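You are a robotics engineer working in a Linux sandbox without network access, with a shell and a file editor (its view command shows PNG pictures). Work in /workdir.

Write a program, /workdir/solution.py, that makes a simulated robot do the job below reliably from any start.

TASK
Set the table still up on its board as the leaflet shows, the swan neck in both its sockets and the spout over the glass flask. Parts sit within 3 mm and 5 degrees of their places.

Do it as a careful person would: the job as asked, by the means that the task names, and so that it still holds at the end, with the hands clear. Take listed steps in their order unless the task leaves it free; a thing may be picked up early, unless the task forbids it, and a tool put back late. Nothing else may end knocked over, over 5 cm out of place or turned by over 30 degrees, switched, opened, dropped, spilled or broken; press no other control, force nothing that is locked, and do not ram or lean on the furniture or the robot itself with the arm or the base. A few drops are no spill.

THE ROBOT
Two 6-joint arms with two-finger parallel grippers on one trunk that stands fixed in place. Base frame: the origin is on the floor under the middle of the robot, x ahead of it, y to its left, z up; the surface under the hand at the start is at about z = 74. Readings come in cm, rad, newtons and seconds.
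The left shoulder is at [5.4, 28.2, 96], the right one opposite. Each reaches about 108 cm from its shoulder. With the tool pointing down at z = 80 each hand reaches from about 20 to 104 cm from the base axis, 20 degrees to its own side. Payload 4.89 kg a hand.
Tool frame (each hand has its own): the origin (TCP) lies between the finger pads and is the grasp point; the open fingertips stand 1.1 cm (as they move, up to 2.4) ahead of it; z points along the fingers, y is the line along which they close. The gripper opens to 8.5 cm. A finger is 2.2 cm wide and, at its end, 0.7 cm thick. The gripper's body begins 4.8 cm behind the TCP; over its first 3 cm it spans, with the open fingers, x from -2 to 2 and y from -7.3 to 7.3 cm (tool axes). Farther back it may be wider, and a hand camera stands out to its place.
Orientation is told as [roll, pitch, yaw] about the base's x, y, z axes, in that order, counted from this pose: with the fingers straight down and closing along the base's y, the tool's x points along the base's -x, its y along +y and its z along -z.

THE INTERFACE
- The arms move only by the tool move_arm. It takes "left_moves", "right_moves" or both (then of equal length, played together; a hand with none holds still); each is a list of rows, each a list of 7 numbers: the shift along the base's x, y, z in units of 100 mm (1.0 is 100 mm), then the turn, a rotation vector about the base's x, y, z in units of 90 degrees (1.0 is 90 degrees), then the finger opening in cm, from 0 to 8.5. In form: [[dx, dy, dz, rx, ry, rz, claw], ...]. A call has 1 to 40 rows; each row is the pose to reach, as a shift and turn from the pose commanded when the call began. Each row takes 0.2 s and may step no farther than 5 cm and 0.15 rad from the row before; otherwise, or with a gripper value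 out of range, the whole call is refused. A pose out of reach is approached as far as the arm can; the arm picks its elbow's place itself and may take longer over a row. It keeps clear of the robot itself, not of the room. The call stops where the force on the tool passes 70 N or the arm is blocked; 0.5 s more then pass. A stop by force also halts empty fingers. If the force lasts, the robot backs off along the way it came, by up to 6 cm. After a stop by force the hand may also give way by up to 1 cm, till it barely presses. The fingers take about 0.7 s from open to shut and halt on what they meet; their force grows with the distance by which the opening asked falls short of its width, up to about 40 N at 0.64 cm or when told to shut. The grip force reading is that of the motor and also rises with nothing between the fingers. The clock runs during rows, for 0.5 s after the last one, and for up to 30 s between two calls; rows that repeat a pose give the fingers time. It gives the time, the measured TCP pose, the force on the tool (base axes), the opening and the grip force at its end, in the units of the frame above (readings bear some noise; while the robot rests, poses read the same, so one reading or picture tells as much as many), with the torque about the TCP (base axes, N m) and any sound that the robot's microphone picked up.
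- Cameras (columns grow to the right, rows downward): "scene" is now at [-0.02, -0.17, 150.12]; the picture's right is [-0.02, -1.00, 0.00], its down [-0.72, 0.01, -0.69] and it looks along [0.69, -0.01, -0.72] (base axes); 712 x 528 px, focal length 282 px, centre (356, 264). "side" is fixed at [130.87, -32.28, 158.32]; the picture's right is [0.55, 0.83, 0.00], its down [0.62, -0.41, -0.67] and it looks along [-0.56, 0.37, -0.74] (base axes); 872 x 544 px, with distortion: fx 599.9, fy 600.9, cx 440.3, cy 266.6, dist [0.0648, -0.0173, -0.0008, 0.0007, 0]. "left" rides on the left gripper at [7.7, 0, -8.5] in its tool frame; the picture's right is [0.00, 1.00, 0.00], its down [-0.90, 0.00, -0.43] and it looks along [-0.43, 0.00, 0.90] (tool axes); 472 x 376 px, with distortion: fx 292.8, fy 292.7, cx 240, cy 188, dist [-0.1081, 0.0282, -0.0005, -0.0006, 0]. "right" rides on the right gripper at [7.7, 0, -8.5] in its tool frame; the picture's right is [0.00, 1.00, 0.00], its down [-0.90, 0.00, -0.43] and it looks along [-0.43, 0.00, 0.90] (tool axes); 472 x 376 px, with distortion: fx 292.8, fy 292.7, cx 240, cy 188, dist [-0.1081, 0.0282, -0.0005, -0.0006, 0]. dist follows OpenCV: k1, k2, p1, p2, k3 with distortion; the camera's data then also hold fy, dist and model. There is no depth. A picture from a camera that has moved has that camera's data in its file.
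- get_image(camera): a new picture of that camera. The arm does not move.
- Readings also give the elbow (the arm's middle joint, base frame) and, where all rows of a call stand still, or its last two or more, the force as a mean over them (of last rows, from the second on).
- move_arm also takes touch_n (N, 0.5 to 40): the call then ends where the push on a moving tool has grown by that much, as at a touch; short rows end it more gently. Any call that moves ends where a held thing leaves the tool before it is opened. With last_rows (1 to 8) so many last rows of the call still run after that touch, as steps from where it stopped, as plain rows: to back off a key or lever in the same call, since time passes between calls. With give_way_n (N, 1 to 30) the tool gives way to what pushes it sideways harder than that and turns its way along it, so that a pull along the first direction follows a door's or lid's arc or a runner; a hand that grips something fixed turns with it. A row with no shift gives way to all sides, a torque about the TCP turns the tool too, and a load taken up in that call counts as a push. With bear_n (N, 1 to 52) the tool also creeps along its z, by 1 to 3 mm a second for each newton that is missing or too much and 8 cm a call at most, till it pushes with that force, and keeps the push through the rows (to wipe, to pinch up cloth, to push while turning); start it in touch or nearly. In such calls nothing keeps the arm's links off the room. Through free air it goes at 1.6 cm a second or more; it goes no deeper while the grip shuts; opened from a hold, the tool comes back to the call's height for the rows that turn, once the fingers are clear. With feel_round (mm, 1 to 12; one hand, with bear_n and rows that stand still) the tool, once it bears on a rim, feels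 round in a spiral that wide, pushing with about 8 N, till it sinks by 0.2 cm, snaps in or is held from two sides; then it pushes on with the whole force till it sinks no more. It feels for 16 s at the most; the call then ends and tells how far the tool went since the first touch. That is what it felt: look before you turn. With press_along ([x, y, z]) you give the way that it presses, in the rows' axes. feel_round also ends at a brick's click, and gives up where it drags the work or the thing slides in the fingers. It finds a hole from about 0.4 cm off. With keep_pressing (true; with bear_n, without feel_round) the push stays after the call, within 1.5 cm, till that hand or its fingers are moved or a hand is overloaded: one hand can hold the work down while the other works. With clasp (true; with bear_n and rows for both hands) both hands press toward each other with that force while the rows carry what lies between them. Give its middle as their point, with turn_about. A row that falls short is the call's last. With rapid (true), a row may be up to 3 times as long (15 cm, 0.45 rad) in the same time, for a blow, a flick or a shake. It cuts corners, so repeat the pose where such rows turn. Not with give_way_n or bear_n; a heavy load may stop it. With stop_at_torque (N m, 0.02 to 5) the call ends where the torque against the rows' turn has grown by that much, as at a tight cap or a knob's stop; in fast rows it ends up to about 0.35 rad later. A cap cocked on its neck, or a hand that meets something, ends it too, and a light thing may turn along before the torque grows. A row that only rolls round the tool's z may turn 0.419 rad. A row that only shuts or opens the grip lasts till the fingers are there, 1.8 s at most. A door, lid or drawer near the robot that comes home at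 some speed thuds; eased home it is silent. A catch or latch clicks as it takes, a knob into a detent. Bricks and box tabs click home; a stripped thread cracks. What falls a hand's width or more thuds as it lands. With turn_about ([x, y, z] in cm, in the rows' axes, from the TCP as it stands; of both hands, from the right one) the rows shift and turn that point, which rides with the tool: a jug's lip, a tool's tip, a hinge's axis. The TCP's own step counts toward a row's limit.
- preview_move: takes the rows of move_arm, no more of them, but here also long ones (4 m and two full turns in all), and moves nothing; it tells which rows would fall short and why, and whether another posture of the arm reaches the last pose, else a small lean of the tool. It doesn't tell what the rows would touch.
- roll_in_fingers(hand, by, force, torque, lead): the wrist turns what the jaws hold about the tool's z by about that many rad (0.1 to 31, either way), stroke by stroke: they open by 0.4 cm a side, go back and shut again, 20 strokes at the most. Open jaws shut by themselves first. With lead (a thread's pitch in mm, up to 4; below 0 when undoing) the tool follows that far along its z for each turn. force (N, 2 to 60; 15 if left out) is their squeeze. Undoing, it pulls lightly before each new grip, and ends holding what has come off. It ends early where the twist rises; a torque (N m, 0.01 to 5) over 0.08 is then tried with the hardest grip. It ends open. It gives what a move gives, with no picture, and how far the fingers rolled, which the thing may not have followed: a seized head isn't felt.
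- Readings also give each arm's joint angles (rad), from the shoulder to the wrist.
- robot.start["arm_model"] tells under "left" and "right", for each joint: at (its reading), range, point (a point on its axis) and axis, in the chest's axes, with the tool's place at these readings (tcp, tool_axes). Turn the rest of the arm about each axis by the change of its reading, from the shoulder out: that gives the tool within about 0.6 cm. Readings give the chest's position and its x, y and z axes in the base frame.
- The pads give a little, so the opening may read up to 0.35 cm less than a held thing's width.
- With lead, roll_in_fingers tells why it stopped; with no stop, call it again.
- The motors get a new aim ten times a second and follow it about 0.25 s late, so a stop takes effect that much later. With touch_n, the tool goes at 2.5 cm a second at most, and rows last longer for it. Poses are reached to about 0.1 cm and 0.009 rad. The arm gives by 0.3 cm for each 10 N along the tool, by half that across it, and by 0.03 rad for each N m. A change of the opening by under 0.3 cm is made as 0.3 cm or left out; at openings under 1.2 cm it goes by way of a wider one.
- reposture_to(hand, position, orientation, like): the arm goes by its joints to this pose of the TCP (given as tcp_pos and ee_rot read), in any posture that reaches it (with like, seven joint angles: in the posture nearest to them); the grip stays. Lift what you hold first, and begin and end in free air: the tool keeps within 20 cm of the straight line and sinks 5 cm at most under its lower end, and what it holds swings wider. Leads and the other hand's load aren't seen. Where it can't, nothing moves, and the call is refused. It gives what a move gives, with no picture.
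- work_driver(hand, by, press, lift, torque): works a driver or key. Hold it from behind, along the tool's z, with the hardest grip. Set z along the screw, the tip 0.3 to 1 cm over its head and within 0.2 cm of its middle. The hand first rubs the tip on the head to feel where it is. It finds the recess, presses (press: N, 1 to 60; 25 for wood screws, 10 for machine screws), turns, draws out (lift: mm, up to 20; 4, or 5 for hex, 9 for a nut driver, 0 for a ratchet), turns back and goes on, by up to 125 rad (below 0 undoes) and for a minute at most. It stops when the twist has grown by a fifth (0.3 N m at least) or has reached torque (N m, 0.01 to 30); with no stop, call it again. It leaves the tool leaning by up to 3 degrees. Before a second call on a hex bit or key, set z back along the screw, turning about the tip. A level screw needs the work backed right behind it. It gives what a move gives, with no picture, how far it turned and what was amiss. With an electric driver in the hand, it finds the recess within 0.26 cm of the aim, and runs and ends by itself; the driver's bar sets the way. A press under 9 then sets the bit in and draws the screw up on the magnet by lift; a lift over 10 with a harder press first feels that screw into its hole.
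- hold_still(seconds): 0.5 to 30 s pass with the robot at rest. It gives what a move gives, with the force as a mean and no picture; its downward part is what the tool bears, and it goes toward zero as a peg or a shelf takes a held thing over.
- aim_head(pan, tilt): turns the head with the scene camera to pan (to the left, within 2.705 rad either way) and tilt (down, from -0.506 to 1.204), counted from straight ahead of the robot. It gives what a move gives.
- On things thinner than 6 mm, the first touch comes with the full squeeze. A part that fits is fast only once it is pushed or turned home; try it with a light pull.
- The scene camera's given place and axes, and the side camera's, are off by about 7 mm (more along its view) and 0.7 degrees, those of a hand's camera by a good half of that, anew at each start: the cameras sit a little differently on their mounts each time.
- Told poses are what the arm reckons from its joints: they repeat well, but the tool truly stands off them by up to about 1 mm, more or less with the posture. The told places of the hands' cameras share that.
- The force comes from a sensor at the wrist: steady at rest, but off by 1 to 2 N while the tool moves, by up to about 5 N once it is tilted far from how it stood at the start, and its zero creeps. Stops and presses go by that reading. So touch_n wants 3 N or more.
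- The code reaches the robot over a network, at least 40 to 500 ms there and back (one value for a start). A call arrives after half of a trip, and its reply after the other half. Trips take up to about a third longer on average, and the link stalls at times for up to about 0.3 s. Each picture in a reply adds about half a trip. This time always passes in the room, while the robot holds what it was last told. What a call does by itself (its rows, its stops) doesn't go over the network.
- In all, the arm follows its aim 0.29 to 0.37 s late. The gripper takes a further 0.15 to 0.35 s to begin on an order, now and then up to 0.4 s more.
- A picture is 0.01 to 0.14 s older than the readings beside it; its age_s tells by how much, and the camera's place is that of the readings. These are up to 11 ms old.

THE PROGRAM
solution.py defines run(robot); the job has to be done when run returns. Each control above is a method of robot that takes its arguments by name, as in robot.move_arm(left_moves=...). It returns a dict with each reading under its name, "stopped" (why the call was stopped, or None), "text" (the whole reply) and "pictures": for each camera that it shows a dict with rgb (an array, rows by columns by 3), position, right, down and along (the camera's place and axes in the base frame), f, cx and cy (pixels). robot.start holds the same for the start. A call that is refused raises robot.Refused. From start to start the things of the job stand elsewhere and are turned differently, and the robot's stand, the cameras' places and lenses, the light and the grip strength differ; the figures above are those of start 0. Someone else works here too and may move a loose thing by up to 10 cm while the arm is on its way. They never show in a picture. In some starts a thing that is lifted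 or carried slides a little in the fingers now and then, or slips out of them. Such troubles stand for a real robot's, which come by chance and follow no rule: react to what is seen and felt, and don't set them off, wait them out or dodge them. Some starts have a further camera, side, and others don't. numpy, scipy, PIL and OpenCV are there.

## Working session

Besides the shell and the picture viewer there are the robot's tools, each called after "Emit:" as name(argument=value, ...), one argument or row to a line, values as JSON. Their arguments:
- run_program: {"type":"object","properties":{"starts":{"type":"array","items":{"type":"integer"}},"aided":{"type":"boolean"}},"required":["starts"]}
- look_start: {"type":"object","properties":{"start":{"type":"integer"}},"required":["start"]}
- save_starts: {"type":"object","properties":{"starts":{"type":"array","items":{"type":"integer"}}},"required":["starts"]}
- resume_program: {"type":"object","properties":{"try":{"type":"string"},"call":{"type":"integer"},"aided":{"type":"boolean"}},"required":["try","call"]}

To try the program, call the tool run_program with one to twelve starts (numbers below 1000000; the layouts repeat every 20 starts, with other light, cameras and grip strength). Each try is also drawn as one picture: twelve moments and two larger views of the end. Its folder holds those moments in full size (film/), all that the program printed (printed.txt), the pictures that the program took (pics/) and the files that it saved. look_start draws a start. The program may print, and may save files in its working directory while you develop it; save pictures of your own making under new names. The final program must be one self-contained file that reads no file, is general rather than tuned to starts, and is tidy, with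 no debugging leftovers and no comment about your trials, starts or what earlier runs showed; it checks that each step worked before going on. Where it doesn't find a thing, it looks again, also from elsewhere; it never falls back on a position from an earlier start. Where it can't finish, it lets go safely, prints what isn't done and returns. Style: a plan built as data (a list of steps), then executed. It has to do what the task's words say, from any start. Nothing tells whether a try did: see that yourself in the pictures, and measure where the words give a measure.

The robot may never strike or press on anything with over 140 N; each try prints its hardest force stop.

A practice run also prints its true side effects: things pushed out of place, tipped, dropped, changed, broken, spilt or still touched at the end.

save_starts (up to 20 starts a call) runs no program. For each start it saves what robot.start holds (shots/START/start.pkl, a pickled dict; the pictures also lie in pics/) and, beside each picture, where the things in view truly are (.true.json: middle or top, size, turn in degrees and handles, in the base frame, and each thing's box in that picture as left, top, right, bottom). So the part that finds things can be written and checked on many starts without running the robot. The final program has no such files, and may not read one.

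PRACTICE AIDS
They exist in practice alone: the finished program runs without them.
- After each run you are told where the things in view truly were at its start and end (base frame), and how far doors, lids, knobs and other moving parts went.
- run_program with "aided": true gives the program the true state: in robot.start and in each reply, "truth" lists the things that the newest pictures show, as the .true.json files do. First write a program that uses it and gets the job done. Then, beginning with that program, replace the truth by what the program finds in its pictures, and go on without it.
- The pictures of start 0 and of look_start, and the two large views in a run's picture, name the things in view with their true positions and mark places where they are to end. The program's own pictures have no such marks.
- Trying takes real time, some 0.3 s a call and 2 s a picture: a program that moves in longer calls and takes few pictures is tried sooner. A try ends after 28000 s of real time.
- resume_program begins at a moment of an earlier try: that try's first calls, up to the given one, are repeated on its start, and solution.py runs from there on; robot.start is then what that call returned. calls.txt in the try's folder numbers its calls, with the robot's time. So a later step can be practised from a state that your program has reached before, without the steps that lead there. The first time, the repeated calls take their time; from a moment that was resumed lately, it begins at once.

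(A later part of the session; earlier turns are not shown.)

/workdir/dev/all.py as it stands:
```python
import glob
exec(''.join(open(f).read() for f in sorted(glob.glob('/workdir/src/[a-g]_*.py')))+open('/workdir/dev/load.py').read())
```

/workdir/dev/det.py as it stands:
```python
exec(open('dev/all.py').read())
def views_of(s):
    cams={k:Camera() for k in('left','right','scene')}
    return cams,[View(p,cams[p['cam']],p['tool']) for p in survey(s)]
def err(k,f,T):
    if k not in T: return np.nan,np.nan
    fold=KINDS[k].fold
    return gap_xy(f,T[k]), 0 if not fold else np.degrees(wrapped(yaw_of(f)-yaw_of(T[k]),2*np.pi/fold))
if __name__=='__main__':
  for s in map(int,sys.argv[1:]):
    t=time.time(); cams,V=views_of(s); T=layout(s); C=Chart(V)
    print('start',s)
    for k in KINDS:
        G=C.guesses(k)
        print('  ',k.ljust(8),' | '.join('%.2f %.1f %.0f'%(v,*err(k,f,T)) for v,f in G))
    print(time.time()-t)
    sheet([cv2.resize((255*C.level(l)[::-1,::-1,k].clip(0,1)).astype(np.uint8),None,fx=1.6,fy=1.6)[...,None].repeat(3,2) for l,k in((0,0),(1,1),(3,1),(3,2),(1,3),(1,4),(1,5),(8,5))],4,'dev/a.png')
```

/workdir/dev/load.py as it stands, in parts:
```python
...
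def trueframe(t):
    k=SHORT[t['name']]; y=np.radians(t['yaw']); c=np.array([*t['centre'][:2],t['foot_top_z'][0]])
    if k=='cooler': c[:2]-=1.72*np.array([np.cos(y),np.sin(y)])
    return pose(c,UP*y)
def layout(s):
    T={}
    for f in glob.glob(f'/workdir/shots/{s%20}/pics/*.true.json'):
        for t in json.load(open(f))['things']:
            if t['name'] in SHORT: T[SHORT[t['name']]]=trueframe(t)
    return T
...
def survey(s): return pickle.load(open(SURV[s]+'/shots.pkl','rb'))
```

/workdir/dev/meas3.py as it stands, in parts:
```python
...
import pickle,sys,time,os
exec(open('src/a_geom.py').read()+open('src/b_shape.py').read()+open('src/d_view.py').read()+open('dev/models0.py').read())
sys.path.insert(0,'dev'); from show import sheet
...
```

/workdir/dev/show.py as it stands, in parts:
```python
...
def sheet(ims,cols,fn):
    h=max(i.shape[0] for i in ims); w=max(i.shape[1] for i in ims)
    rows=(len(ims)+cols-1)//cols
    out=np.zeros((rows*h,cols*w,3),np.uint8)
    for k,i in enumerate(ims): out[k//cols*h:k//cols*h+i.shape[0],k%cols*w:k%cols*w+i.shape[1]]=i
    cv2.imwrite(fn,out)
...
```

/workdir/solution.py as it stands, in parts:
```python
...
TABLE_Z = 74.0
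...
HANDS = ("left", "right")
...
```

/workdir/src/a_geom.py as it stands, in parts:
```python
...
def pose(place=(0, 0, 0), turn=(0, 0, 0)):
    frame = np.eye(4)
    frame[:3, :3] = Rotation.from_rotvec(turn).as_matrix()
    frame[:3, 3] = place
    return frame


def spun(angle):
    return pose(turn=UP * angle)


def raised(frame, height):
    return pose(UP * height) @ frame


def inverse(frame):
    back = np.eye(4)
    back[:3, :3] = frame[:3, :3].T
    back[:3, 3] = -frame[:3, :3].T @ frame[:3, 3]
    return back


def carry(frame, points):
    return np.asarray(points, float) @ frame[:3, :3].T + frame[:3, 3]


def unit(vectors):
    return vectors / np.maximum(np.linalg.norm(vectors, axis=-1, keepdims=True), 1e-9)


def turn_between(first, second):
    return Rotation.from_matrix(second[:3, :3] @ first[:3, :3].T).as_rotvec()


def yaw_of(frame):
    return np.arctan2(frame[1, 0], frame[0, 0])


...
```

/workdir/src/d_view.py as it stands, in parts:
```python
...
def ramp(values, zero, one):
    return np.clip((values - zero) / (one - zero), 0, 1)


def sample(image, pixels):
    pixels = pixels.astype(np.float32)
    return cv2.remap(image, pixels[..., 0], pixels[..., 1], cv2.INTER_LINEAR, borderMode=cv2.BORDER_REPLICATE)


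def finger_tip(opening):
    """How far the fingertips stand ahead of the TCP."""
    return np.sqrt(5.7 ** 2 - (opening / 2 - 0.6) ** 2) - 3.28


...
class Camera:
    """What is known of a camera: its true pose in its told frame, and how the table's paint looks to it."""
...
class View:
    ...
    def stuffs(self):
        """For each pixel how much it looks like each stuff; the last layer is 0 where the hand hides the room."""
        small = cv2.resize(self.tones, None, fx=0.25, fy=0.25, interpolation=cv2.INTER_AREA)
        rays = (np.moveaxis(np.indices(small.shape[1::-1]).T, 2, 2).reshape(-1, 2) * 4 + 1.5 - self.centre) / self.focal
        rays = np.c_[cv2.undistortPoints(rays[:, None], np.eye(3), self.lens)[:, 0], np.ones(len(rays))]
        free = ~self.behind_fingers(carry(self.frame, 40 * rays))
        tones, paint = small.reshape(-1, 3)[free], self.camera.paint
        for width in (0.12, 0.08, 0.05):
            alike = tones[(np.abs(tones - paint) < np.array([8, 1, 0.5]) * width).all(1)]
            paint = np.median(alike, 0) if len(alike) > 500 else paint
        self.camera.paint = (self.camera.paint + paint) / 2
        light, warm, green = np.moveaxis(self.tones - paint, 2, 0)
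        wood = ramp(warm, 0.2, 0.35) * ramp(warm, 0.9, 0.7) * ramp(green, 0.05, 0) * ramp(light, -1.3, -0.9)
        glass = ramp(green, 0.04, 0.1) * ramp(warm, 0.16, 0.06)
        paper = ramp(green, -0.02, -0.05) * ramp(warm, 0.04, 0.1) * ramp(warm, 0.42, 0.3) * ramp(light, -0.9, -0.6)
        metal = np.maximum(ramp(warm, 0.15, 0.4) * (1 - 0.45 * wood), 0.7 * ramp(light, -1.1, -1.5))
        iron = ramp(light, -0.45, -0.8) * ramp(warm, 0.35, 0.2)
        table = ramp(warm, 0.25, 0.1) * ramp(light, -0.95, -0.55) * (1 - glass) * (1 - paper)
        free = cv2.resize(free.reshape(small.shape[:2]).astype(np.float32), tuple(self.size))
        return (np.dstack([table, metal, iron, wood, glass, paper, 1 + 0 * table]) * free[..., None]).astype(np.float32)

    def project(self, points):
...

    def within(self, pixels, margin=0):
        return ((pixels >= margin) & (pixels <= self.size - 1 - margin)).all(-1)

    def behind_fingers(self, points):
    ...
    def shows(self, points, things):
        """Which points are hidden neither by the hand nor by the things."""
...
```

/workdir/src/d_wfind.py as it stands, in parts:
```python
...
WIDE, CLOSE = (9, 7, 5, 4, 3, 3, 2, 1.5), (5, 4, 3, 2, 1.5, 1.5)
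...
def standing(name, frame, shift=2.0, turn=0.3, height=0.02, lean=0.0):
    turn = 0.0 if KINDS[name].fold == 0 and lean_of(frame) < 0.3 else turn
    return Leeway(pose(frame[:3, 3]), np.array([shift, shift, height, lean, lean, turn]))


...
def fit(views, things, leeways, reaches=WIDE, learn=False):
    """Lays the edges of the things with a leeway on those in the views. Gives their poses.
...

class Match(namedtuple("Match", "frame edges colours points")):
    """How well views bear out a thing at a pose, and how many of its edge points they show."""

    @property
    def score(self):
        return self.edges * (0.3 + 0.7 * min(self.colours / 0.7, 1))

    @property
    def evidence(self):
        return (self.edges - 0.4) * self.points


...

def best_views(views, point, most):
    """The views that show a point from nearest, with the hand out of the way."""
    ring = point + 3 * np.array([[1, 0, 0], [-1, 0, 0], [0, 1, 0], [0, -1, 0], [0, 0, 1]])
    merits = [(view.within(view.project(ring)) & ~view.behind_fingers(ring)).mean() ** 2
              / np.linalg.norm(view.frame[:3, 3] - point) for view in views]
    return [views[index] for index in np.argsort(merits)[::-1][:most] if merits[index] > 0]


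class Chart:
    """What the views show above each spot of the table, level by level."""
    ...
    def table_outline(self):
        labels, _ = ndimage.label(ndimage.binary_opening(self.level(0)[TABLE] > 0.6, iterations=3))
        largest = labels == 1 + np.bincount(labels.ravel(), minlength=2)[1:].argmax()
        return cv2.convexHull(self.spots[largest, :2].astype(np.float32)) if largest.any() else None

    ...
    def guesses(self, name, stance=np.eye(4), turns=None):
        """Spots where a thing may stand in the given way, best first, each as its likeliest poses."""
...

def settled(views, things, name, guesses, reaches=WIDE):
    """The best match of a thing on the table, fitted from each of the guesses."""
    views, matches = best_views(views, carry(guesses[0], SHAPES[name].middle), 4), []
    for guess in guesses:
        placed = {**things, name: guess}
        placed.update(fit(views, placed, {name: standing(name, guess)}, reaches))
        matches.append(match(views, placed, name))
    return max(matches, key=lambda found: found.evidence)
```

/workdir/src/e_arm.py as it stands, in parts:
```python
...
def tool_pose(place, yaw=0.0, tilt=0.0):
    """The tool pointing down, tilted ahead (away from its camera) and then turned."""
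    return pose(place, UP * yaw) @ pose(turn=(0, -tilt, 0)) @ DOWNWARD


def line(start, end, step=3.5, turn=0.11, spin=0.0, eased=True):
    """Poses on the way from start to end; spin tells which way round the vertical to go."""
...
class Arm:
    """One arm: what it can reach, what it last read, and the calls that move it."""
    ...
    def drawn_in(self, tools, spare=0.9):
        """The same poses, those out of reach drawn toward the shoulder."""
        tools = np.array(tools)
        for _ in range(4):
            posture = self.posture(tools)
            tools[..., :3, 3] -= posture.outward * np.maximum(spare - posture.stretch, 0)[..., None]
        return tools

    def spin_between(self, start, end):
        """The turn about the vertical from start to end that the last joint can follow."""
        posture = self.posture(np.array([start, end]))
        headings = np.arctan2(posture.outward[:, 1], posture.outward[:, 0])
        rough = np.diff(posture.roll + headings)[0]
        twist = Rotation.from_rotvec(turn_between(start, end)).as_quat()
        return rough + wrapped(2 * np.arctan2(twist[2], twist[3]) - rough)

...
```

```bash
cd /workdir; python - <<'E'
s=open('src/d_wfind.py').read()
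i=s.index("class Match("); j=s.index("def best_views")
s=s[:i]+'''class Match(namedtuple("Match", "frame edges inside outside points")):
    """How well views bear out a thing at a pose, and how many of its edge points they show."""

    @property
    def score(self):
        return self.edges * ramp(self.inside, -0.3, 0.7) * ramp(self.outside, 0.2, 0.9)

    @property
    def evidence(self):
        return (self.edges - 0.4) * self.points


def match(views, things, name):
    shape, frame = SHAPES[name], things[name]
    index = shape.sparse[shape.stuff[shape.sparse] != UNSEEN]
    index = index[::1 + len(index) // 300]
    skin, outward = carry(frame, (shape.points + 0.1 * shape.normals)[index]), shape.normals[index] @ frame[:3, :3].T
    edges, inside, outside = [np.zeros(0)], [np.zeros(0)], [np.zeros(0)]
    for view in views:
        if not (paired := view.edges(name, things, 1.5)):
            continue
        points, normals, offsets, trust = paired
        edges.append(np.sqrt(trust) * np.exp(-0.5 * (offsets / 0.9) ** 2))
        seen = view.within(view.project(skin)) & ((outward * unit(view.frame[:3, 3] - skin)).sum(1) > 0.35)
        seen[seen] = view.shows(skin[seen], things)
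        columns, rows = np.round(view.project(skin[seen])).astype(int).T
        inside.append(view.stuffs[rows, columns, shape.stuff[index[seen]]])
        beyond = view.project(points) + 2.5 * normals
        beyond = beyond[view.shows(view.points_at(beyond, 100), things)]
        if len(beyond):
            outside.append(1 - sample(view.stuffs, beyond[None])[0, :, shape.stuff[0]])
    edges, inside, outside = map(np.concatenate, (edges, inside, outside))
    return Match(frame, edges.sum() / (len(edges) + 5), inside.sum() / (len(inside) + 2),
                 (outside.sum() + 2) / (len(outside) + 2), len(edges))


'''+s[j:]
s=s[:s.index("def settled(")]+'''def settled(views, things, name, guesses, reaches=WIDE):
    """The best match of a thing on the table, fitted from each of the guesses."""
    views, matches = best_views(views, carry(guesses[0], SHAPES[name].middle), 4), []
    for guess in guesses:
        placed = {**things, name: guess}
        placed.update(fit(views, placed, {name: standing(name, guess)}, reaches))
        matches.append(match(views, placed, name))
    return max(matches, key=lambda found: found.evidence)


def skin_of(things):
    return np.concatenate([np.zeros((0, 3))] + [carry(frame, SHAPES[name].points[SHAPES[name].sparse])
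                                                for name, frame in things.items()])


def overlaps(name, frame, things):
    """Whether a thing at this pose would share its footprint with one of the things."""
    others = skin_of(things)
    gaps, _ = cKDTree(others[others[:, 2] > TABLE_Z + 0.1, :2]).query(skin_of({name: frame})[:, :2])
    return (gaps < 0.5).mean() > 0.2


def identify(chart, things, names, stances=lambda name: [np.eye(4)], least=0.22):
    """Finds the named things among the spots that the known things leave free; surest first."""
    options = []
    for name in names:
        for stance in stances(name):
            spots = (poses for poses in itertools.islice(chart.guesses(name, stance), 25)
                     if not overlaps(name, poses[0], things))
            options += [(name, settled(chart.views, things, name, poses)) for poses in itertools.islice(spots, 5)]
    found = {}
    for name, option in sorted(options, key=lambda pair: -pair[1].score):
        if name not in found and option.score > least and not overlaps(name, option.frame, {**things, **found}):
            found[name] = option.frame
    return found
'''
open('src/d_wfind.py','w').write(s)
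s=open('src/d_view.py').read()
s=s.replace('''        rays = (np.moveaxis(np.indices(small.shape[1::-1]).T, 2, 2).reshape(-1, 2) * 4 + 1.5 - self.centre) / self.focal
        rays = np.c_[cv2.undistortPoints(rays[:, None], np.eye(3), self.lens)[:, 0], np.ones(len(rays))]
        free = ~self.behind_fingers(carry(self.frame, 40 * rays))
''','''        free = ~self.behind_fingers(self.points_at(np.indices(small.shape[1::-1]).T.reshape(-1, 2) * 4 + 1.5, 40))
''')
s=s.replace('''    def within(self''','''    def points_at(self, pixels, depth):
        flat = cv2.undistortPoints(((pixels - self.centre) / self.focal)[:, None], np.eye(3), self.lens)[:, 0]
        return carry(self.frame, depth * np.c_[flat, np.ones(len(flat))])

    def within(self''')
open('src/d_view.py','w').write(s)
E
cat > dev/det3.py <<'E'
exec(open('dev/det.py').read().split("if __name__")[0])
def fulltruth(s):
    T=layout(s)
    for p in survey(s):
        for t in p['truth'] or []:
            if t['name']=='leaflet': T['leaflet']=trueframe(t)
    return T
LOOSE=['burner','trivet','boiler','sieve','column','dome','flask','cooler']
for s in map(int,sys.argv[1:]):
    t=time.time(); cams,V=views_of(s); T=fulltruth(s); cams['scene'].certainty/=4; C=Chart(V)
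    W=identify(C,{},['board','boiler','trivet'],least=.1)
    W=fit(V,W,{k:standing(k,f) for k,f in W.items()},learn=True)
    C=Chart(V)
    W['leaflet']=next(C.guesses('leaflet',turns=np.radians(np.arange(-130,-50,3))))[0]
    W.update(identify(C,W,['rest']))
    m=settled(V,W,'neck',[raised(W['rest']@spun(a),1.4) for a in(0,np.pi)]); W['neck']=m.frame
    W['rest']=W['rest']@spun(np.pi*round((yaw_of(m.frame)-yaw_of(W['rest']))/np.pi))
    W.update(identify(C,W,[k for k in LOOSE if k not in W]))
    fix=[]
    for h in HANDS:
        cams[h].certainty=Camera().certainty; H=[v for v in V if v.camera is cams[h]]
        F=fit(H,W,{k:standing(k,f,.5,.05) for k,f in W.items() if k!='leaflet'},CLOSE,learn=True)
        a=cams[h].mount.copy(); c=cams[h].certainty; cams[h].certainty=Camera().certainty
        fit(H,T,{k:standing(k,f,.03,.005) for k,f in T.items() if k!='leaflet'},CLOSE[2:],learn=True); d=inverse(a)@cams[h].mount; cams[h].mount=a
        fix.append(f"{h} {np.round(d[:3,3],2)} {np.round(turn_between(np.eye(4),d)*1000,1)}")
    W.update(fit(V[1:],W,{k:standing(k,f,.5,.05) for k,f in W.items() if k!='leaflet'},CLOSE[2:]))
    print(s,'%.0fs'%(time.time()-t),' '.join(k[:4]+(' MISSING' if k not in W else ' %.2f'%err(k,W[k],T)[0]+('/%.0f'%err(k,W[k],T)[1] if KINDS[k].fold else '')+('' if k=='leaflet' else '(%.2f)'%match(best_views(V[1:],W[k][:3,3],4),W,k).score)) for k in KINDS)); print('     ',*fix,flush=True)
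E
export OMP_NUM_THREADS=1 OPENBLAS_NUM_THREADS=1; python dev/det3.py 20 21 2 23 24 25 26 27 28 29 > /tmp/a 2>&1 & python dev/det3.py 30 31 32 33 34 35 36 37 38 39 > /tmp/b 2>&1; wait; cat /tmp/a /tmp/b
```

```text
20 22s boar 0.05/0(0.75) leaf 0.57/-3 rest 0.03/0(0.77) burn 0.03(0.51) triv 0.08/0(0.80) boil 0.08(0.58) siev 0.02(0.72) colu 0.07(0.54) dome 0.03(0.76) flas 0.06(0.63) cool 0.03/0(0.75) neck 0.06/0(0.79)
      left [-0.03  0.04  0.02] [ 0.5  0.9 -1. ] right [ 0.01  0.   -0.01] [-0.1 -0.2 -0. ]
21 22s boar 0.07/-1(0.76) leaf 1.21/-2 rest 0.05/-0(0.72) burn 0.03(0.52) triv 0.05/0(0.77) boil 0.09(0.56) siev 0.06(0.70) colu 0.06(0.52) dome 0.07(0.69) flas 0.01(0.40) cool 0.05/0(0.73) neck 0.04/-1(0.80)
      left [-0.01 -0.    0.01] [0.  0.5 0.1] right [-0.   -0.01  0.  ] [-0.2  0.   0.5]
2 23s boar 0.06/-0(0.70) leaf 0.45/-4 rest 0.14/-0(0.73) burn 0.14(0.58) triv 0.15/-0(0.76) boil 0.18(0.60) siev 0.16(0.61) colu 0.18(0.51) dome 0.12(0.69) flas 0.06(0.58) cool 0.09/-1(0.66) neck 0.14/-0(0.87)
      left [-0.05  0.06  0.03] [1.2 2.  0.6] right [-0.05  0.01 -0.02] [ 0.4  1.3 -0.3]
23 23s boar 0.05/-0(0.76) leaf 0.10/-4 rest 0.10/0(0.76) burn 0.12(0.59) triv 0.06/0(0.85) boil 0.06(0.72) siev 0.07(0.87) colu 0.09(0.57) dome 0.04(0.73) flas 0.05(0.51) cool 0.02/0(0.74) neck 0.08/-0(0.82)
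      left [-0.04 -0.01  0.02] [-0.2  1.   0.4] right [ 0.01 -0.01 -0.  ] [-0.4 -0.2  0.7]
24 23s boar 0.06/-0(0.71) leaf 0.51/-1 rest 0.10/-0(0.71) burn 0.07(0.52) triv 0.04/0(0.66) boil 0.07(0.49) siev 0.10(0.52) colu 0.05(0.43) dome 0.11(0.66) flas 0.05(0.59) cool 0.07/-0(0.69) neck 0.10/-0(0.86)
      left [-0.03 -0.03  0.03] [-0.7  0.7 -0.4] right [-0.06  0.    0.06] [ 0.3  1.2 -0.5]
25 23s boar 0.14/0(0.71) leaf 0.81/1 rest 0.16/0(0.74) burn 0.04(0.60) triv 0.07/-0(0.81) boil 0.02(0.63) siev 0.04(0.54) colu 0.09(0.60) dome 0.02(0.70) flas 0.12(0.39) cool 0.07/2(0.50) neck 0.22/0(0.70)
      left [-0.05 -0.03  0.  ] [-0.7  1.2 -0.2] right [-0.06 -0.    0.06] [ 0.3  1.4 -0.1]
26 23s boar 0.03/-0(0.72) leaf 0.30/0 rest 0.06/-0(0.79) burn 0.06(0.57) triv 0.05/-0(0.71) boil 0.08(0.54) siev 0.06(0.57) colu 0.04(0.40) dome 0.02(0.63) flas 0.03(0.62) cool 0.01/-1(0.73) neck 0.07/0(0.87)
      left [-0.03 -0.02  0.01] [-0.4  0.7  0.7] right [-0.01 -0.01 -0.  ] [-0.1  0.4 -0.4]
27 21s boar 0.09/-0(0.75) leaf 0.30/-4 rest 0.07/-0(0.79) burn 0.07(0.57) triv 0.10/-0(0.81) boil 0.14(0.67) siev 0.08(0.68) colu 0.07(0.53) dome 0.07(0.81) flas 0.11(0.53) cool 0.09/-0(0.80) neck 0.04/-0(0.85)
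      left [ 0.02 -0.02  0.03] [-0.  -0.8  0.4] right [-0.02 -0.01  0.04] [ 0.   0.  -0.1]
28 23s boar 0.09/-0(0.77) leaf 0.89/0 rest 0.06/-0(0.77) burn 0.08(0.58) triv 0.06/-0(0.84) boil 0.04(0.60) siev 0.10(0.79) colu 0.07(0.55) dome 0.03(0.80) flas 0.05(0.52) cool 0.04/-0(0.59) neck 0.07/-1(0.81)
      left [-0.01 -0.02 -0.  ] [-0.2  0.1  0.6] right [-0.06 -0.01 -0.01] [-0.   1.4 -0.5]
29 24s boar 0.17/-0(0.77) leaf 0.32/2 rest 0.25/-0(0.76) burn 0.22(0.58) triv 0.10/-0(0.81) boil 0.12(0.60) siev 0.19(0.76) colu 0.14(0.56) dome 0.19(0.78) flas 0.17(0.61) cool 0.25/-1(0.75) neck 0.21/-0(0.87)
      left [-0.    0.04  0.04] [1.2 0.6 1.5] right [-0.12  0.03  0.01] [0.9 3.1 0.2]
30 21s boar 0.09/0(0.75) leaf 0.50/0 rest 0.05/-0(0.72) burn 0.10(0.53) triv 0.07/0(0.82) boil 0.04(0.62) siev 0.10(0.71) colu 0.10(0.51) dome 0.08(0.76) flas 0.10(0.59) cool 0.05/-0(0.67) neck 0.04/-0(0.86)
      left [-0.    0.02 -0.  ] [0.5 0.2 0.7] right [-0.02  0.   -0.01] [-0.   0.4 -0.2]
31 22s boar 0.08/0(0.74) leaf 0.72/0 rest 0.08/-0(0.69) burn 0.01(0.51) triv 0.03/-0(0.83) boil 0.04(0.64) siev 0.03(0.67) colu 0.01(0.53) dome 0.06(0.71) flas 0.13(0.45) cool 0.02/0(0.53) neck 0.06/-1(0.74)
      left [-0.02  0.01  0.  ] [ 0.3  0.4 -0.2] right [-0.02 -0.    0.05] [-0.   0.3 -0.6]
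32 24s boar 0.02/0(0.76) leaf 0.81/-1 rest 0.06/0(0.78) burn 0.08(0.55) triv 0.11/-0(0.84) boil 0.05(0.63) siev 0.10(0.75) colu 0.06(0.55) dome 0.03(0.82) flas 0.06(0.62) cool 0.09/0(0.66) neck 0.06/-0(0.84)
      left [-0.07 -0.   -0.  ] [-0.2  1.7 -0.3] right [-0.01  0.01 -0.  ] [ 0.2  0.3 -0. ]
33 22s boar 0.07/0(0.73) leaf 0.14/-5 rest 0.11/-0(0.71) burn 0.01(0.53) triv 0.14/0(0.83) boil 0.13(0.65) siev 0.06(0.64) colu 0.17(0.54) dome 0.05(0.68) flas 0.04(0.51) cool 0.17/-4(0.61) neck 0.11/-0(0.72)
      left [ 0.05 -0.05  0.  ] [-0.9 -1.4  0.7] right [ 0.01 -0.01 -0.05] [-0.7 -0.1 -0.9]
34 22s boar 0.12/0(0.79) leaf 0.76/-2 rest 0.16/-0(0.78) burn 0.10(0.60) triv 0.12/0(0.84) boil 0.06(0.67) siev 0.07(0.77) colu 0.07(0.60) dome 0.12(0.78) flas 0.19(0.58) cool 0.17/0(0.69) neck 0.18/-0(0.85)
      left [-0.06  0.    0.  ] [0.3 1.4 0.7] right [-0.09 -0.03  0.02] [-0.3  2.4  0.1]
35 20s boar 0.03/-0(0.76) leaf 80.81/-3 rest 0.07/-1(0.81) burn 0.10(0.62) triv 0.09/0(0.88) boil 0.02(0.70) siev 0.01(0.77) colu 0.09(0.62) dome 0.09(0.74) flas 0.57(0.44) cool 0.09/1(0.71) neck 0.06/-0(0.84)
      left [-0.01  0.   -0.01] [-0.1  0.5 -0.6] right [-0.03  0.02  0.03] [0.3 0.5 0.7]
36 24s boar 0.18/-1(0.72) leaf 0.36/-2 rest 0.10/-0(0.66) burn 0.11(0.52) triv 0.13/0(0.89) boil 0.11(0.73) siev 0.12(0.65) colu 0.08(0.60) dome 0.12(0.64) flas 0.11(0.36) cool 0.18/-1(0.57) neck 0.18/0(0.75)
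      left [-0.03  0.09  0.  ] [2.4 0.7 1.7] right [-0.09 -0.04  0.08] [-0.3  2.  -0.3]
37 23s boar 0.05/1(0.73) leaf 1.61/-3 rest 0.07/0(0.72) burn 0.13(0.60) triv 0.08/0(0.84) boil 0.15(0.63) siev 0.11(0.69) colu 0.06(0.57) dome 0.07(0.74) flas 0.06(0.45) cool 0.03/-0(0.64) neck 0.07/0(0.78)
      left [0.03 0.01 0.01] [ 0.6 -0.9  1.1] right [ 0.06 -0.    0.01] [ 0.1 -1.   0.1]
38 21s boar 0.13/0(0.79) leaf 0.14/2 rest 0.09/0(0.78) burn 0.14(0.60) triv 0.07/-1(0.77) boil 0.15(0.68) siev 0.11(0.80) colu 0.12(0.55) dome 0.12(0.79) flas 0.04(0.50) cool 0.13/-0(0.65) neck 0.08/-0(0.81)
      left [-0.08 -0.    0.05] [-0.5  1.9 -0.6] right [ 0.   -0.    0.03] [-0.2  0.1  0.6]
39 23s boar 0.03/0(0.73) leaf 0.42/0 rest 0.04/-0(0.80) burn 0.03(0.54) triv 0.08/-0(0.81) boil 0.07(0.65) siev 0.06(0.73) colu 0.09(0.58) dome 0.05(0.73) flas 0.02(0.54) cool 0.15/1(0.73) neck 0.08/-1(0.83)
      left [-0.04 -0.01  0.03] [-0.4  1.   0.1] right [-0.02 -0.    0.03] [0.  0.3 0.2]
```

```bash
cd /workdir; cat > src/f_route.py <<'E'


# ---------------------------------------------------------------- choosing grips and ways

TILTS = np.radians([0, 10, 20, 28, 36, -12, -24, -34])
OPEN_TO_TAKE, OPEN_TO_LEAVE = 2.2, 1.1
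CARRY_HEIGHT = 10.5
LINK_RADII = np.array([5.0, 5.0, 5.5, 5.0, 5.0, 5.5])

# An arm takes a thing with the tool at `take` and sets it down at `goal` with the tool at `leave`.
Move = namedtuple("Move", "cost arm take leave goal width")


def hand_balls(opening):
    """Balls (x, y, z, radius) in the tool frame that fill the fingers, the gripper and its camera."""
    tip, half = finger_tip(opening), opening / 2
    balls = [(x, half + 0.4, tip - back, 0.42) for x in (-0.7, 0, 0.7) for back in (0.4, 1.1, 1.8)]
    balls += [(0, half + 0.9, tip - 3, 1.1), (0, half + 1.3, tip - 5.2, 1.8), (0, 4, -7.5, 2.4), (0, 1.3, -6.8, 2.0)]
    balls += [(x, -y, z, radius) for x, y, z, radius in balls]
    balls += [(0, 0, z, 4.2) for z in (-11, -15, -19)] + [(0, 0, -24, 5.5), (4.5, 0, -10, 2.5), (8.2, 0, -9.7, 2.8)]
    return np.array(balls)


class Space:
    """The room that some things leave on the table, and how good tool poses are in it."""

    def __init__(self, things, outline):
        self.tree, self.outline = cKDTree(skin_of(things)), outline

    def clearance(self, arm, tools, balls, floor=True):
        centres = np.einsum("...ij,nj->...ni", tools[..., :3, :3], balls[:, :3]) + tools[..., None, :3, 3]
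        centres, radii = np.concatenate([centres, arm.posture(tools).links], -2), np.r_[balls[:, 3], LINK_RADII]
        gaps = np.minimum(self.tree.query(centres, distance_upper_bound=10)[0], self.outline[..., 0].max() - centres[..., 0])
        return (np.minimum(gaps, centres[..., 2] - TABLE_Z + 0.3 if floor else np.inf) - radii).min(-1)

    def costs(self, arm, tools, opening, rise):
        """What speaks against coming straight down to each tool pose from `rise` above it."""
        ways = np.stack([raised(tools, height) for height in (0, rise / 2, rise)], -3)
        posture = arm.posture(ways)
        stretch, slack = posture.stretch.min(-1), posture.slack.min(-1)
        costs, fine = np.full(stretch.shape, np.inf), (stretch > 1.0) & (slack > 0.12)
        gaps = self.clearance(arm, ways[fine], hand_balls(opening))
        costs[fine] = (np.where(gaps.min(-1) > 0.3, 1.5 * np.exp(-gaps / 0.9).mean(-1), np.inf)
                       + 2 * np.exp((1 - stretch[fine]) / 1.5) + np.exp(-slack[fine] / 0.2)
                       + 0.05 * posture.roll[fine, 0] ** 2)
        return costs

    def way(self, arm, end, load=()):
        """Up, across and down to the end pose, as low as keeps the hand and its load clear."""
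        start, balls = arm.aim, np.concatenate([hand_balls(arm.claw), np.reshape(load, (-1, 4))])
        ends = np.array([start, end])
        bottoms = np.array([(carry(tool, balls[:, :3])[:, 2] - balls[:, 3]).min() for tool in ends])
        spin, near = arm.spin_between(start, end), np.linalg.norm((start - end)[:2, 3]) < 2.5
        near = near and np.linalg.norm(turn_between(start, end)) < 0.2
        needed = min(self.clearance(arm, ends, balls).min() - 0.2, 2.5) if near else 2.5
        lowest, best = bottoms.max() if near else max(bottoms.min(), TABLE_Z + CARRY_HEIGHT), None
        for level in np.arange(lowest, lowest + 25, 1.5):
            first, second = (raised(tool, max(level - bottom, 0)) for tool, bottom in zip(ends, bottoms))
            legs = [arm.drawn_in(line(a, b, step, spin=turn)) for a, b, step, turn in
                    ((start, first, 2, 0), (first, second, 3, spin), (second, end, 2, 0))]
            margin = self.clearance(arm, legs[1], balls).min() - needed
            margin = min(margin, 20 * (arm.posture(np.concatenate(legs)).slack.min() - 0.02))
            if best is None or margin > best[0]:
                best = margin, list(np.concatenate(legs))
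            if margin >= 0:
                break
        return best[1] if best[0] > -1.5 else None


def lookalikes(name, frame):
    """The poses in which a thing looks the same."""
    steps = KINDS[name].fold or 24
    return np.array([frame @ spun(2 * np.pi * step / steps) for step in range(steps)])


def grips_of(name):
    """Tool poses in the thing's frame, and what speaks against each."""
    kind = KINDS[name]
    back = pose((0, 0, kind.depth - finger_tip(kind.width)))
    grips = np.array([grip @ tool_pose((0, 0, 0), 0, tilt) @ back for grip in kind.grips for tilt in TILTS])
    costs = np.tile((TILTS / 0.5) ** 2 * np.where(TILTS < 0, 1.3, 1), len(kind.grips))
    if name == "cooler":
        costs += 2 * ramp(grips[:, 0, 0] / np.hypot(*grips[:, :2, 0].T), 0.1, -0.6)
    if name == "neck":
        costs += 0.3 * np.abs(np.repeat([grip[0, 3] - kind.grips[0][0, 3] for grip in kind.grips], len(TILTS)))
    return grips, costs


def best_move(arms, outline, things, name, source, goal):
    """The arm and grip that bring a thing from source to goal most safely, or None."""
    (grips, grip_costs), width = grips_of(name), KINDS[name].width
    starts, ends = lookalikes(name, source), lookalikes(name, goal)
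    before, after = (Space({**things, name: frame}, outline) for frame in (source, goal))
    moves = []
    for arm in arms:
        takes, leaves = starts[:, None] @ grips, ends[:, None] @ grips
        taking = before.costs(arm, takes, min(width + OPEN_TO_TAKE, 8.5), 4)
        leaving = after.costs(arm, leaves, width + OPEN_TO_LEAVE, 4)
        totals = taking.min(0) + leaving.min(0) + grip_costs
        grip = totals.argmin()
        start, end = taking[:, grip].argmin(), leaving[:, grip].argmin()
        moves.append(Move(totals[grip], arm, takes[start, grip], leaves[end, grip], ends[end], width))
    best = min(moves, key=lambda move: move.cost)
    return best if np.isfinite(best.cost) else None


def free_spots(outline, things, name):
    """Roomy places on the table that both arms reach well, best first."""
    near, tree = outline[..., 0].min(), cKDTree(skin_of({k: v for k, v in things.items() if k != name})[:, :2])
    spots = np.stack(np.meshgrid(np.arange(near + 9, near + 45, 2), np.arange(-36, 37, 2.0)), -1).reshape(-1, 2)
    room = tree.query(spots)[0] - SHAPES[name].radius
    inside = np.array([cv2.pointPolygonTest(outline, tuple(spot), True) > 8 for spot in spots.tolist()])
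    merit = np.minimum(room, 7) - 0.1 * np.hypot(spots[:, 0] - near - 15, spots[:, 1])
    chosen = []
    for spot in spots[inside & (room > 2)][np.argsort(-merit[inside & (room > 2)])]:
        if len(chosen) < 3 and all(np.linalg.norm(spot - other) > 10 for other in chosen):
            chosen.append(spot)
    return [pose((*spot, TABLE_Z)) for spot in chosen]


def next_move(arms, outline, things, name, goal):
    """The move to the goal, or the first of two by way of a free spot where that is safer."""
    source = things[name]
    direct = best_move(arms, outline, things, name, source, goal)
    options = [(direct.cost, direct, True)] if direct else []
    if name != "neck" and (direct is None or direct.cost > 3.5):
        fold = KINDS[name].fold
        for spot in free_spots(outline, things, name):
            for turn in np.radians(np.arange(0, 360 / fold, 60) if fold else [0]):
                second = best_move(arms, outline, things, name, spot @ spun(turn), goal)
                first = second and best_move(arms, outline, things, name, source, spot @ spun(turn))
                if first:
                    options.append((first.cost + second.cost + 2, first, False))
    return min(options, key=lambda option: option[0])[1:] if options else (None, False)
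E
cat > dev/plan.py <<'E'
exec(open('dev/det.py').read().split("if __name__")[0])
SEATS=dict(burner=(-8,0,1.8),trivet=(-8,0,1.8),boiler=(-8,0,5.7),sieve=(-8,0,11.1),column=(-8,0,11.7),dome=(-8,0,15.7),flask=(11,0,1.8),cooler=(5,0,7.8),neck=(-1.5,0,15.6))
class R: pass
for s in map(int,sys.argv[1:]):
    t=time.time(); T=layout(s)
    for p in survey(s):
        for q in p['truth'] or []:
            if q['name']=='leaflet': T['leaflet']=trueframe(q)
    r=R(); r.start=pickle.load(open(f'shots/{s%20}/start.pkl','rb')); arms=[Arm(r,h) for h in HANDS]
    cams,V=views_of(s); O=Chart(V[:1]).table_outline(); out=[]
    for k,seat in SEATS.items():
        G=T['board']@pose(seat)
        for i in range(3):
            m,fin=next_move(arms,O,T,k,G)
            if m is None: out.append(k+' NONE'); break
            a=m.arm; a.aim=raised(m.take,2); a.claw=m.width
            ld=np.c_[carry(inverse(m.take)@T[k],SHAPES[k].points[SHAPES[k].sparse][::5]),np.full(len(SHAPES[k].sparse[::5]),.2)]
            w=Space({q:f for q,f in T.items() if q!=k},O).way(a,raised(m.leave,2.5),ld)
            out.append('%s%s %s%.0f c%.1f%s'%(k[:4],'' if fin else '>',a.hand[0],np.degrees(np.arcsin(-m.take[2,0])),m.cost,' NOWAY' if w is None else ' h%.0f'%(max(q[2,3] for q in w)-m.take[2,3]))); T[k]=m.goal
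            if fin: break
        T[k]=G
    print(s,'%.0fs'%(time.time()-t),cv2.boundingRect(O),' | '.join(out),flush=True)
E
export OMP_NUM_THREADS=1 OPENBLAS_NUM_THREADS=1; python dev/plan.py 20 21 2 23 24 25 26 27 28 29 > /tmp/a 2>&1 & python dev/plan.py 30 31 32 33 34 35 36 37 38 39 > /tmp/b 2>&1; wait; cat /tmp/a /tmp/b
```

```text
20 2s (44, -75, 79, 139) burn r10 c1.0 h11 | triv r28 c2.3 h11 | boil r20 c1.2 h11 | siev r20 c1.3 h17 | colu l36 c2.9 h18 | dome r20 c1.5 h20 | flas r-0 c0.7 h14 | cool r-0 c1.2 h14 | neck r10 c1.5 h18
21 3s (39, -55, 74, 130) burn l-0 c0.6 h11 | triv l-0 c1.1 h14 | boil l-0 c0.7 h12 | siev l-0 c0.7 h17 | colu l-0 c1.0 h18 | dome l-0 c0.8 h20 | flas l-0 c0.8 h14 | cool l-0 c1.3 h24 | neck r10 c1.4 h18
2 2s (38, -64, 73, 139) burn r20 c1.2 h12 | triv r10 c1.5 h11 | boil r20 c1.3 h11 | siev r20 c1.4 h17 | colu l28 c2.2 h18 | dome r20 c2.0 h20 | flas r-0 c0.7 h14 | cool r-0 c1.2 h14 | neck r20 c1.6 h18
23 3s (35, -59, 73, 134) burn l-0 c0.6 h11 | triv l-0 c1.0 h11 | boil l-0 c0.7 h11 | siev l-0 c0.7 h17 | colu l-0 c1.0 h18 | dome r-0 c0.8 h20 | flas l10 c0.9 h21 | cool l-0 c1.5 h14 | neck r10 c1.2 h18
24 2s (35, -75, 78, 150) burn r10 c1.0 h12 | triv l10 c1.4 h11 | boil r20 c1.3 h11 | siev r20 c1.3 h17 | colu l20 c1.7 h18 | dome r20 c1.6 h20 | flas r-0 c0.7 h14 | cool r-0 c1.2 h14 | neck r10 c1.3 h18
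25 2s (39, -75, 80, 130) burn r28 c2.0 h11 | triv r28 c2.2 h11 | boil r28 c2.1 h11 | siev r28 c2.2 h17 | colu r36 c3.1 h18 | dome NONE | flas r-0 c0.7 h14 | cool r10 c1.4 h14 | neck r20 c1.9 h18
26 2s (39, -57, 80, 132) burn l-0 c0.7 h11 | triv l-0 c1.0 h11 | boil l-0 c0.7 h11 | siev l-0 c0.7 h17 | colu l-0 c1.0 h18 | dome l-0 c0.8 h20 | flas r-0 c0.8 h14 | cool l-0 c1.2 h14 | neck r20 c2.3 h18
27 6s (29, -53, 89, 128) burn l-0 c0.7 h11 | triv l-0 c1.1 h11 | boil l10 c0.8 h11 | siev l10 c0.9 h17 | colu l10 c1.2 h18 | dome l10 c1.0 h20 | flask NONE | cool r-34 c4.1 h24 | neck r20 c2.1 h18
28 3s (31, -67, 77, 132) burn l-0 c0.6 h11 | triv l-0 c1.0 h11 | boil l-0 c0.7 h11 | siev r-0 c0.7 h17 | colu l-0 c1.0 h18 | dome l-0 c0.8 h20 | flas r-0 c0.8 h14 | cool r-0 c1.4 h14 | neck r-0 c1.0 h18
29 3s (36, -75, 74, 131) burn r-0 c0.6 h11 | triv l-0 c1.0 h11 | boil l-0 c0.7 h11 | siev l-0 c0.7 h17 | colu r-0 c1.0 h18 | dome r-0 c0.8 h20 | flas r-0 c0.7 h14 | cool r-0 c1.5 h14 | neck r-0 c1.0 h18
30 3s (40, -59, 69, 134) burn l-0 c0.6 h11 | triv l-0 c1.1 h11 | boil l-0 c0.7 h11 | siev l-0 c0.7 h17 | colu l-0 c1.0 h18 | dome l-0 c0.8 h20 | flas r-0 c0.8 h14 | cool r-0 c1.2 h14 | neck r-0 c1.2 h18
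31 3s (33, -66, 78, 134) burn l-0 c0.6 h11 | triv l-0 c1.0 h11 | boil r-0 c0.7 h11 | siev r-0 c0.7 h17 | colu l-0 c1.0 h18 | dome l-0 c0.8 h20 | flas l-0 c0.8 h14 | cool l-0 c1.4 h14 | neck r-0 c1.1 h18
32 3s (41, -75, 81, 134) burn l-0 c0.6 h11 | triv l-0 c1.0 h11 | boil l-0 c0.7 h11 | siev l-0 c0.7 h17 | colu l-0 c1.0 h18 | dome l-0 c0.8 h20 | flas r-0 c0.8 h14 | cool r-0 c1.2 h14 | neck r-0 c1.1 h18
33 6s (34, -65, 92, 140) burn l-0 c0.7 h11 | triv l-0 c1.1 h11 | boil l10 c0.8 h11 | siev l10 c0.9 h17 | colu l10 c1.2 h18 | dome l10 c1.0 h20 | flas r-0 c0.8 h14 | cool r28 c3.6 h14 | neck r20 c1.8 h18
34 3s (39, -68, 76, 134) burn l-0 c0.7 h11 | triv l-0 c1.0 h11 | boil l-0 c0.7 h11 | siev l-0 c0.7 h17 | colu l-0 c1.0 h18 | dome l-0 c0.8 h20 | flas r-0 c0.8 h14 | cool r-0 c1.2 h14 | neck r-0 c1.0 h18
35 2s (49, -67, 81, 135) burn r10 c0.8 h11 | triv l10 c1.3 h11 | boil l20 c1.2 h11 | siev l20 c1.3 h17 | colu l20 c1.6 h18 | dome r20 c1.4 h20 | flas r36 c2.6 h24 | cool r-0 c1.2 h14 | neck r10 c1.3 h18
36 3s (43, -75, 83, 137) burn r-0 c0.7 h11 | triv l20 c1.6 h14 | boil r10 c0.8 h12 | siev r-0 c0.8 h17 | colu l20 c1.8 h18 | dome r-0 c0.9 h20 | flas r10 c1.3 h21 | cool r-12 c1.8 h23 | neck r10 c1.6 h20
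37 2s (42, -55, 76, 130) burn l10 c0.8 h11 | triv l-0 c1.1 h11 | boil l10 c0.8 h11 | siev l10 c0.9 h17 | colu l10 c1.2 h18 | dome l10 c1.3 h20 | flas l-0 c0.7 h14 | cool l-0 c1.2 h14 | neck r10 c1.5 h18
38 3s (32, -75, 79, 138) burn r-0 c0.6 h11 | triv r-0 c1.0 h11 | boil l-0 c0.7 h11 | siev l-0 c0.7 h17 | colu l-0 c1.0 h18 | dome l-0 c0.8 h20 | flas r-0 c0.8 h14 | cool r-0 c1.2 h14 | neck r-0 c1.2 h18
39 3s (32, -60, 77, 135) burn r10 c0.8 h12 | triv l10 c1.2 h11 | boil l10 c1.1 h11 | siev r10 c0.9 h17 | colu r10 c1.3 h18 | dome r10 c1.3 h20 | flas r-0 c0.7 h14 | cool l-0 c1.2 h14 | neck r10 c1.2 h18
```

```bash
cd /workdir; python - <<'E'
exec(open('dev/det.py').read().split("if __name__")[0])
ims=[]
for s in (27,33,35,24):
    cams,V=views_of(s); C=Chart(V[:1]); C2=Chart(V)
    ims+=[cv2.resize(V[0].rgb[...,::-1],(450,315))]+[cv2.resize((255*c.level(l)[k][::-1,::-1].clip(0,1)).astype(np.uint8),None,fx=1.5,fy=1.5)[...,None].repeat(3,2) for c,l,k in((C,0,0),(C2,0,0),(C2,8,5))]
sheet(ims,4,'dev/a.png')
E
```

```text
(no output)
```

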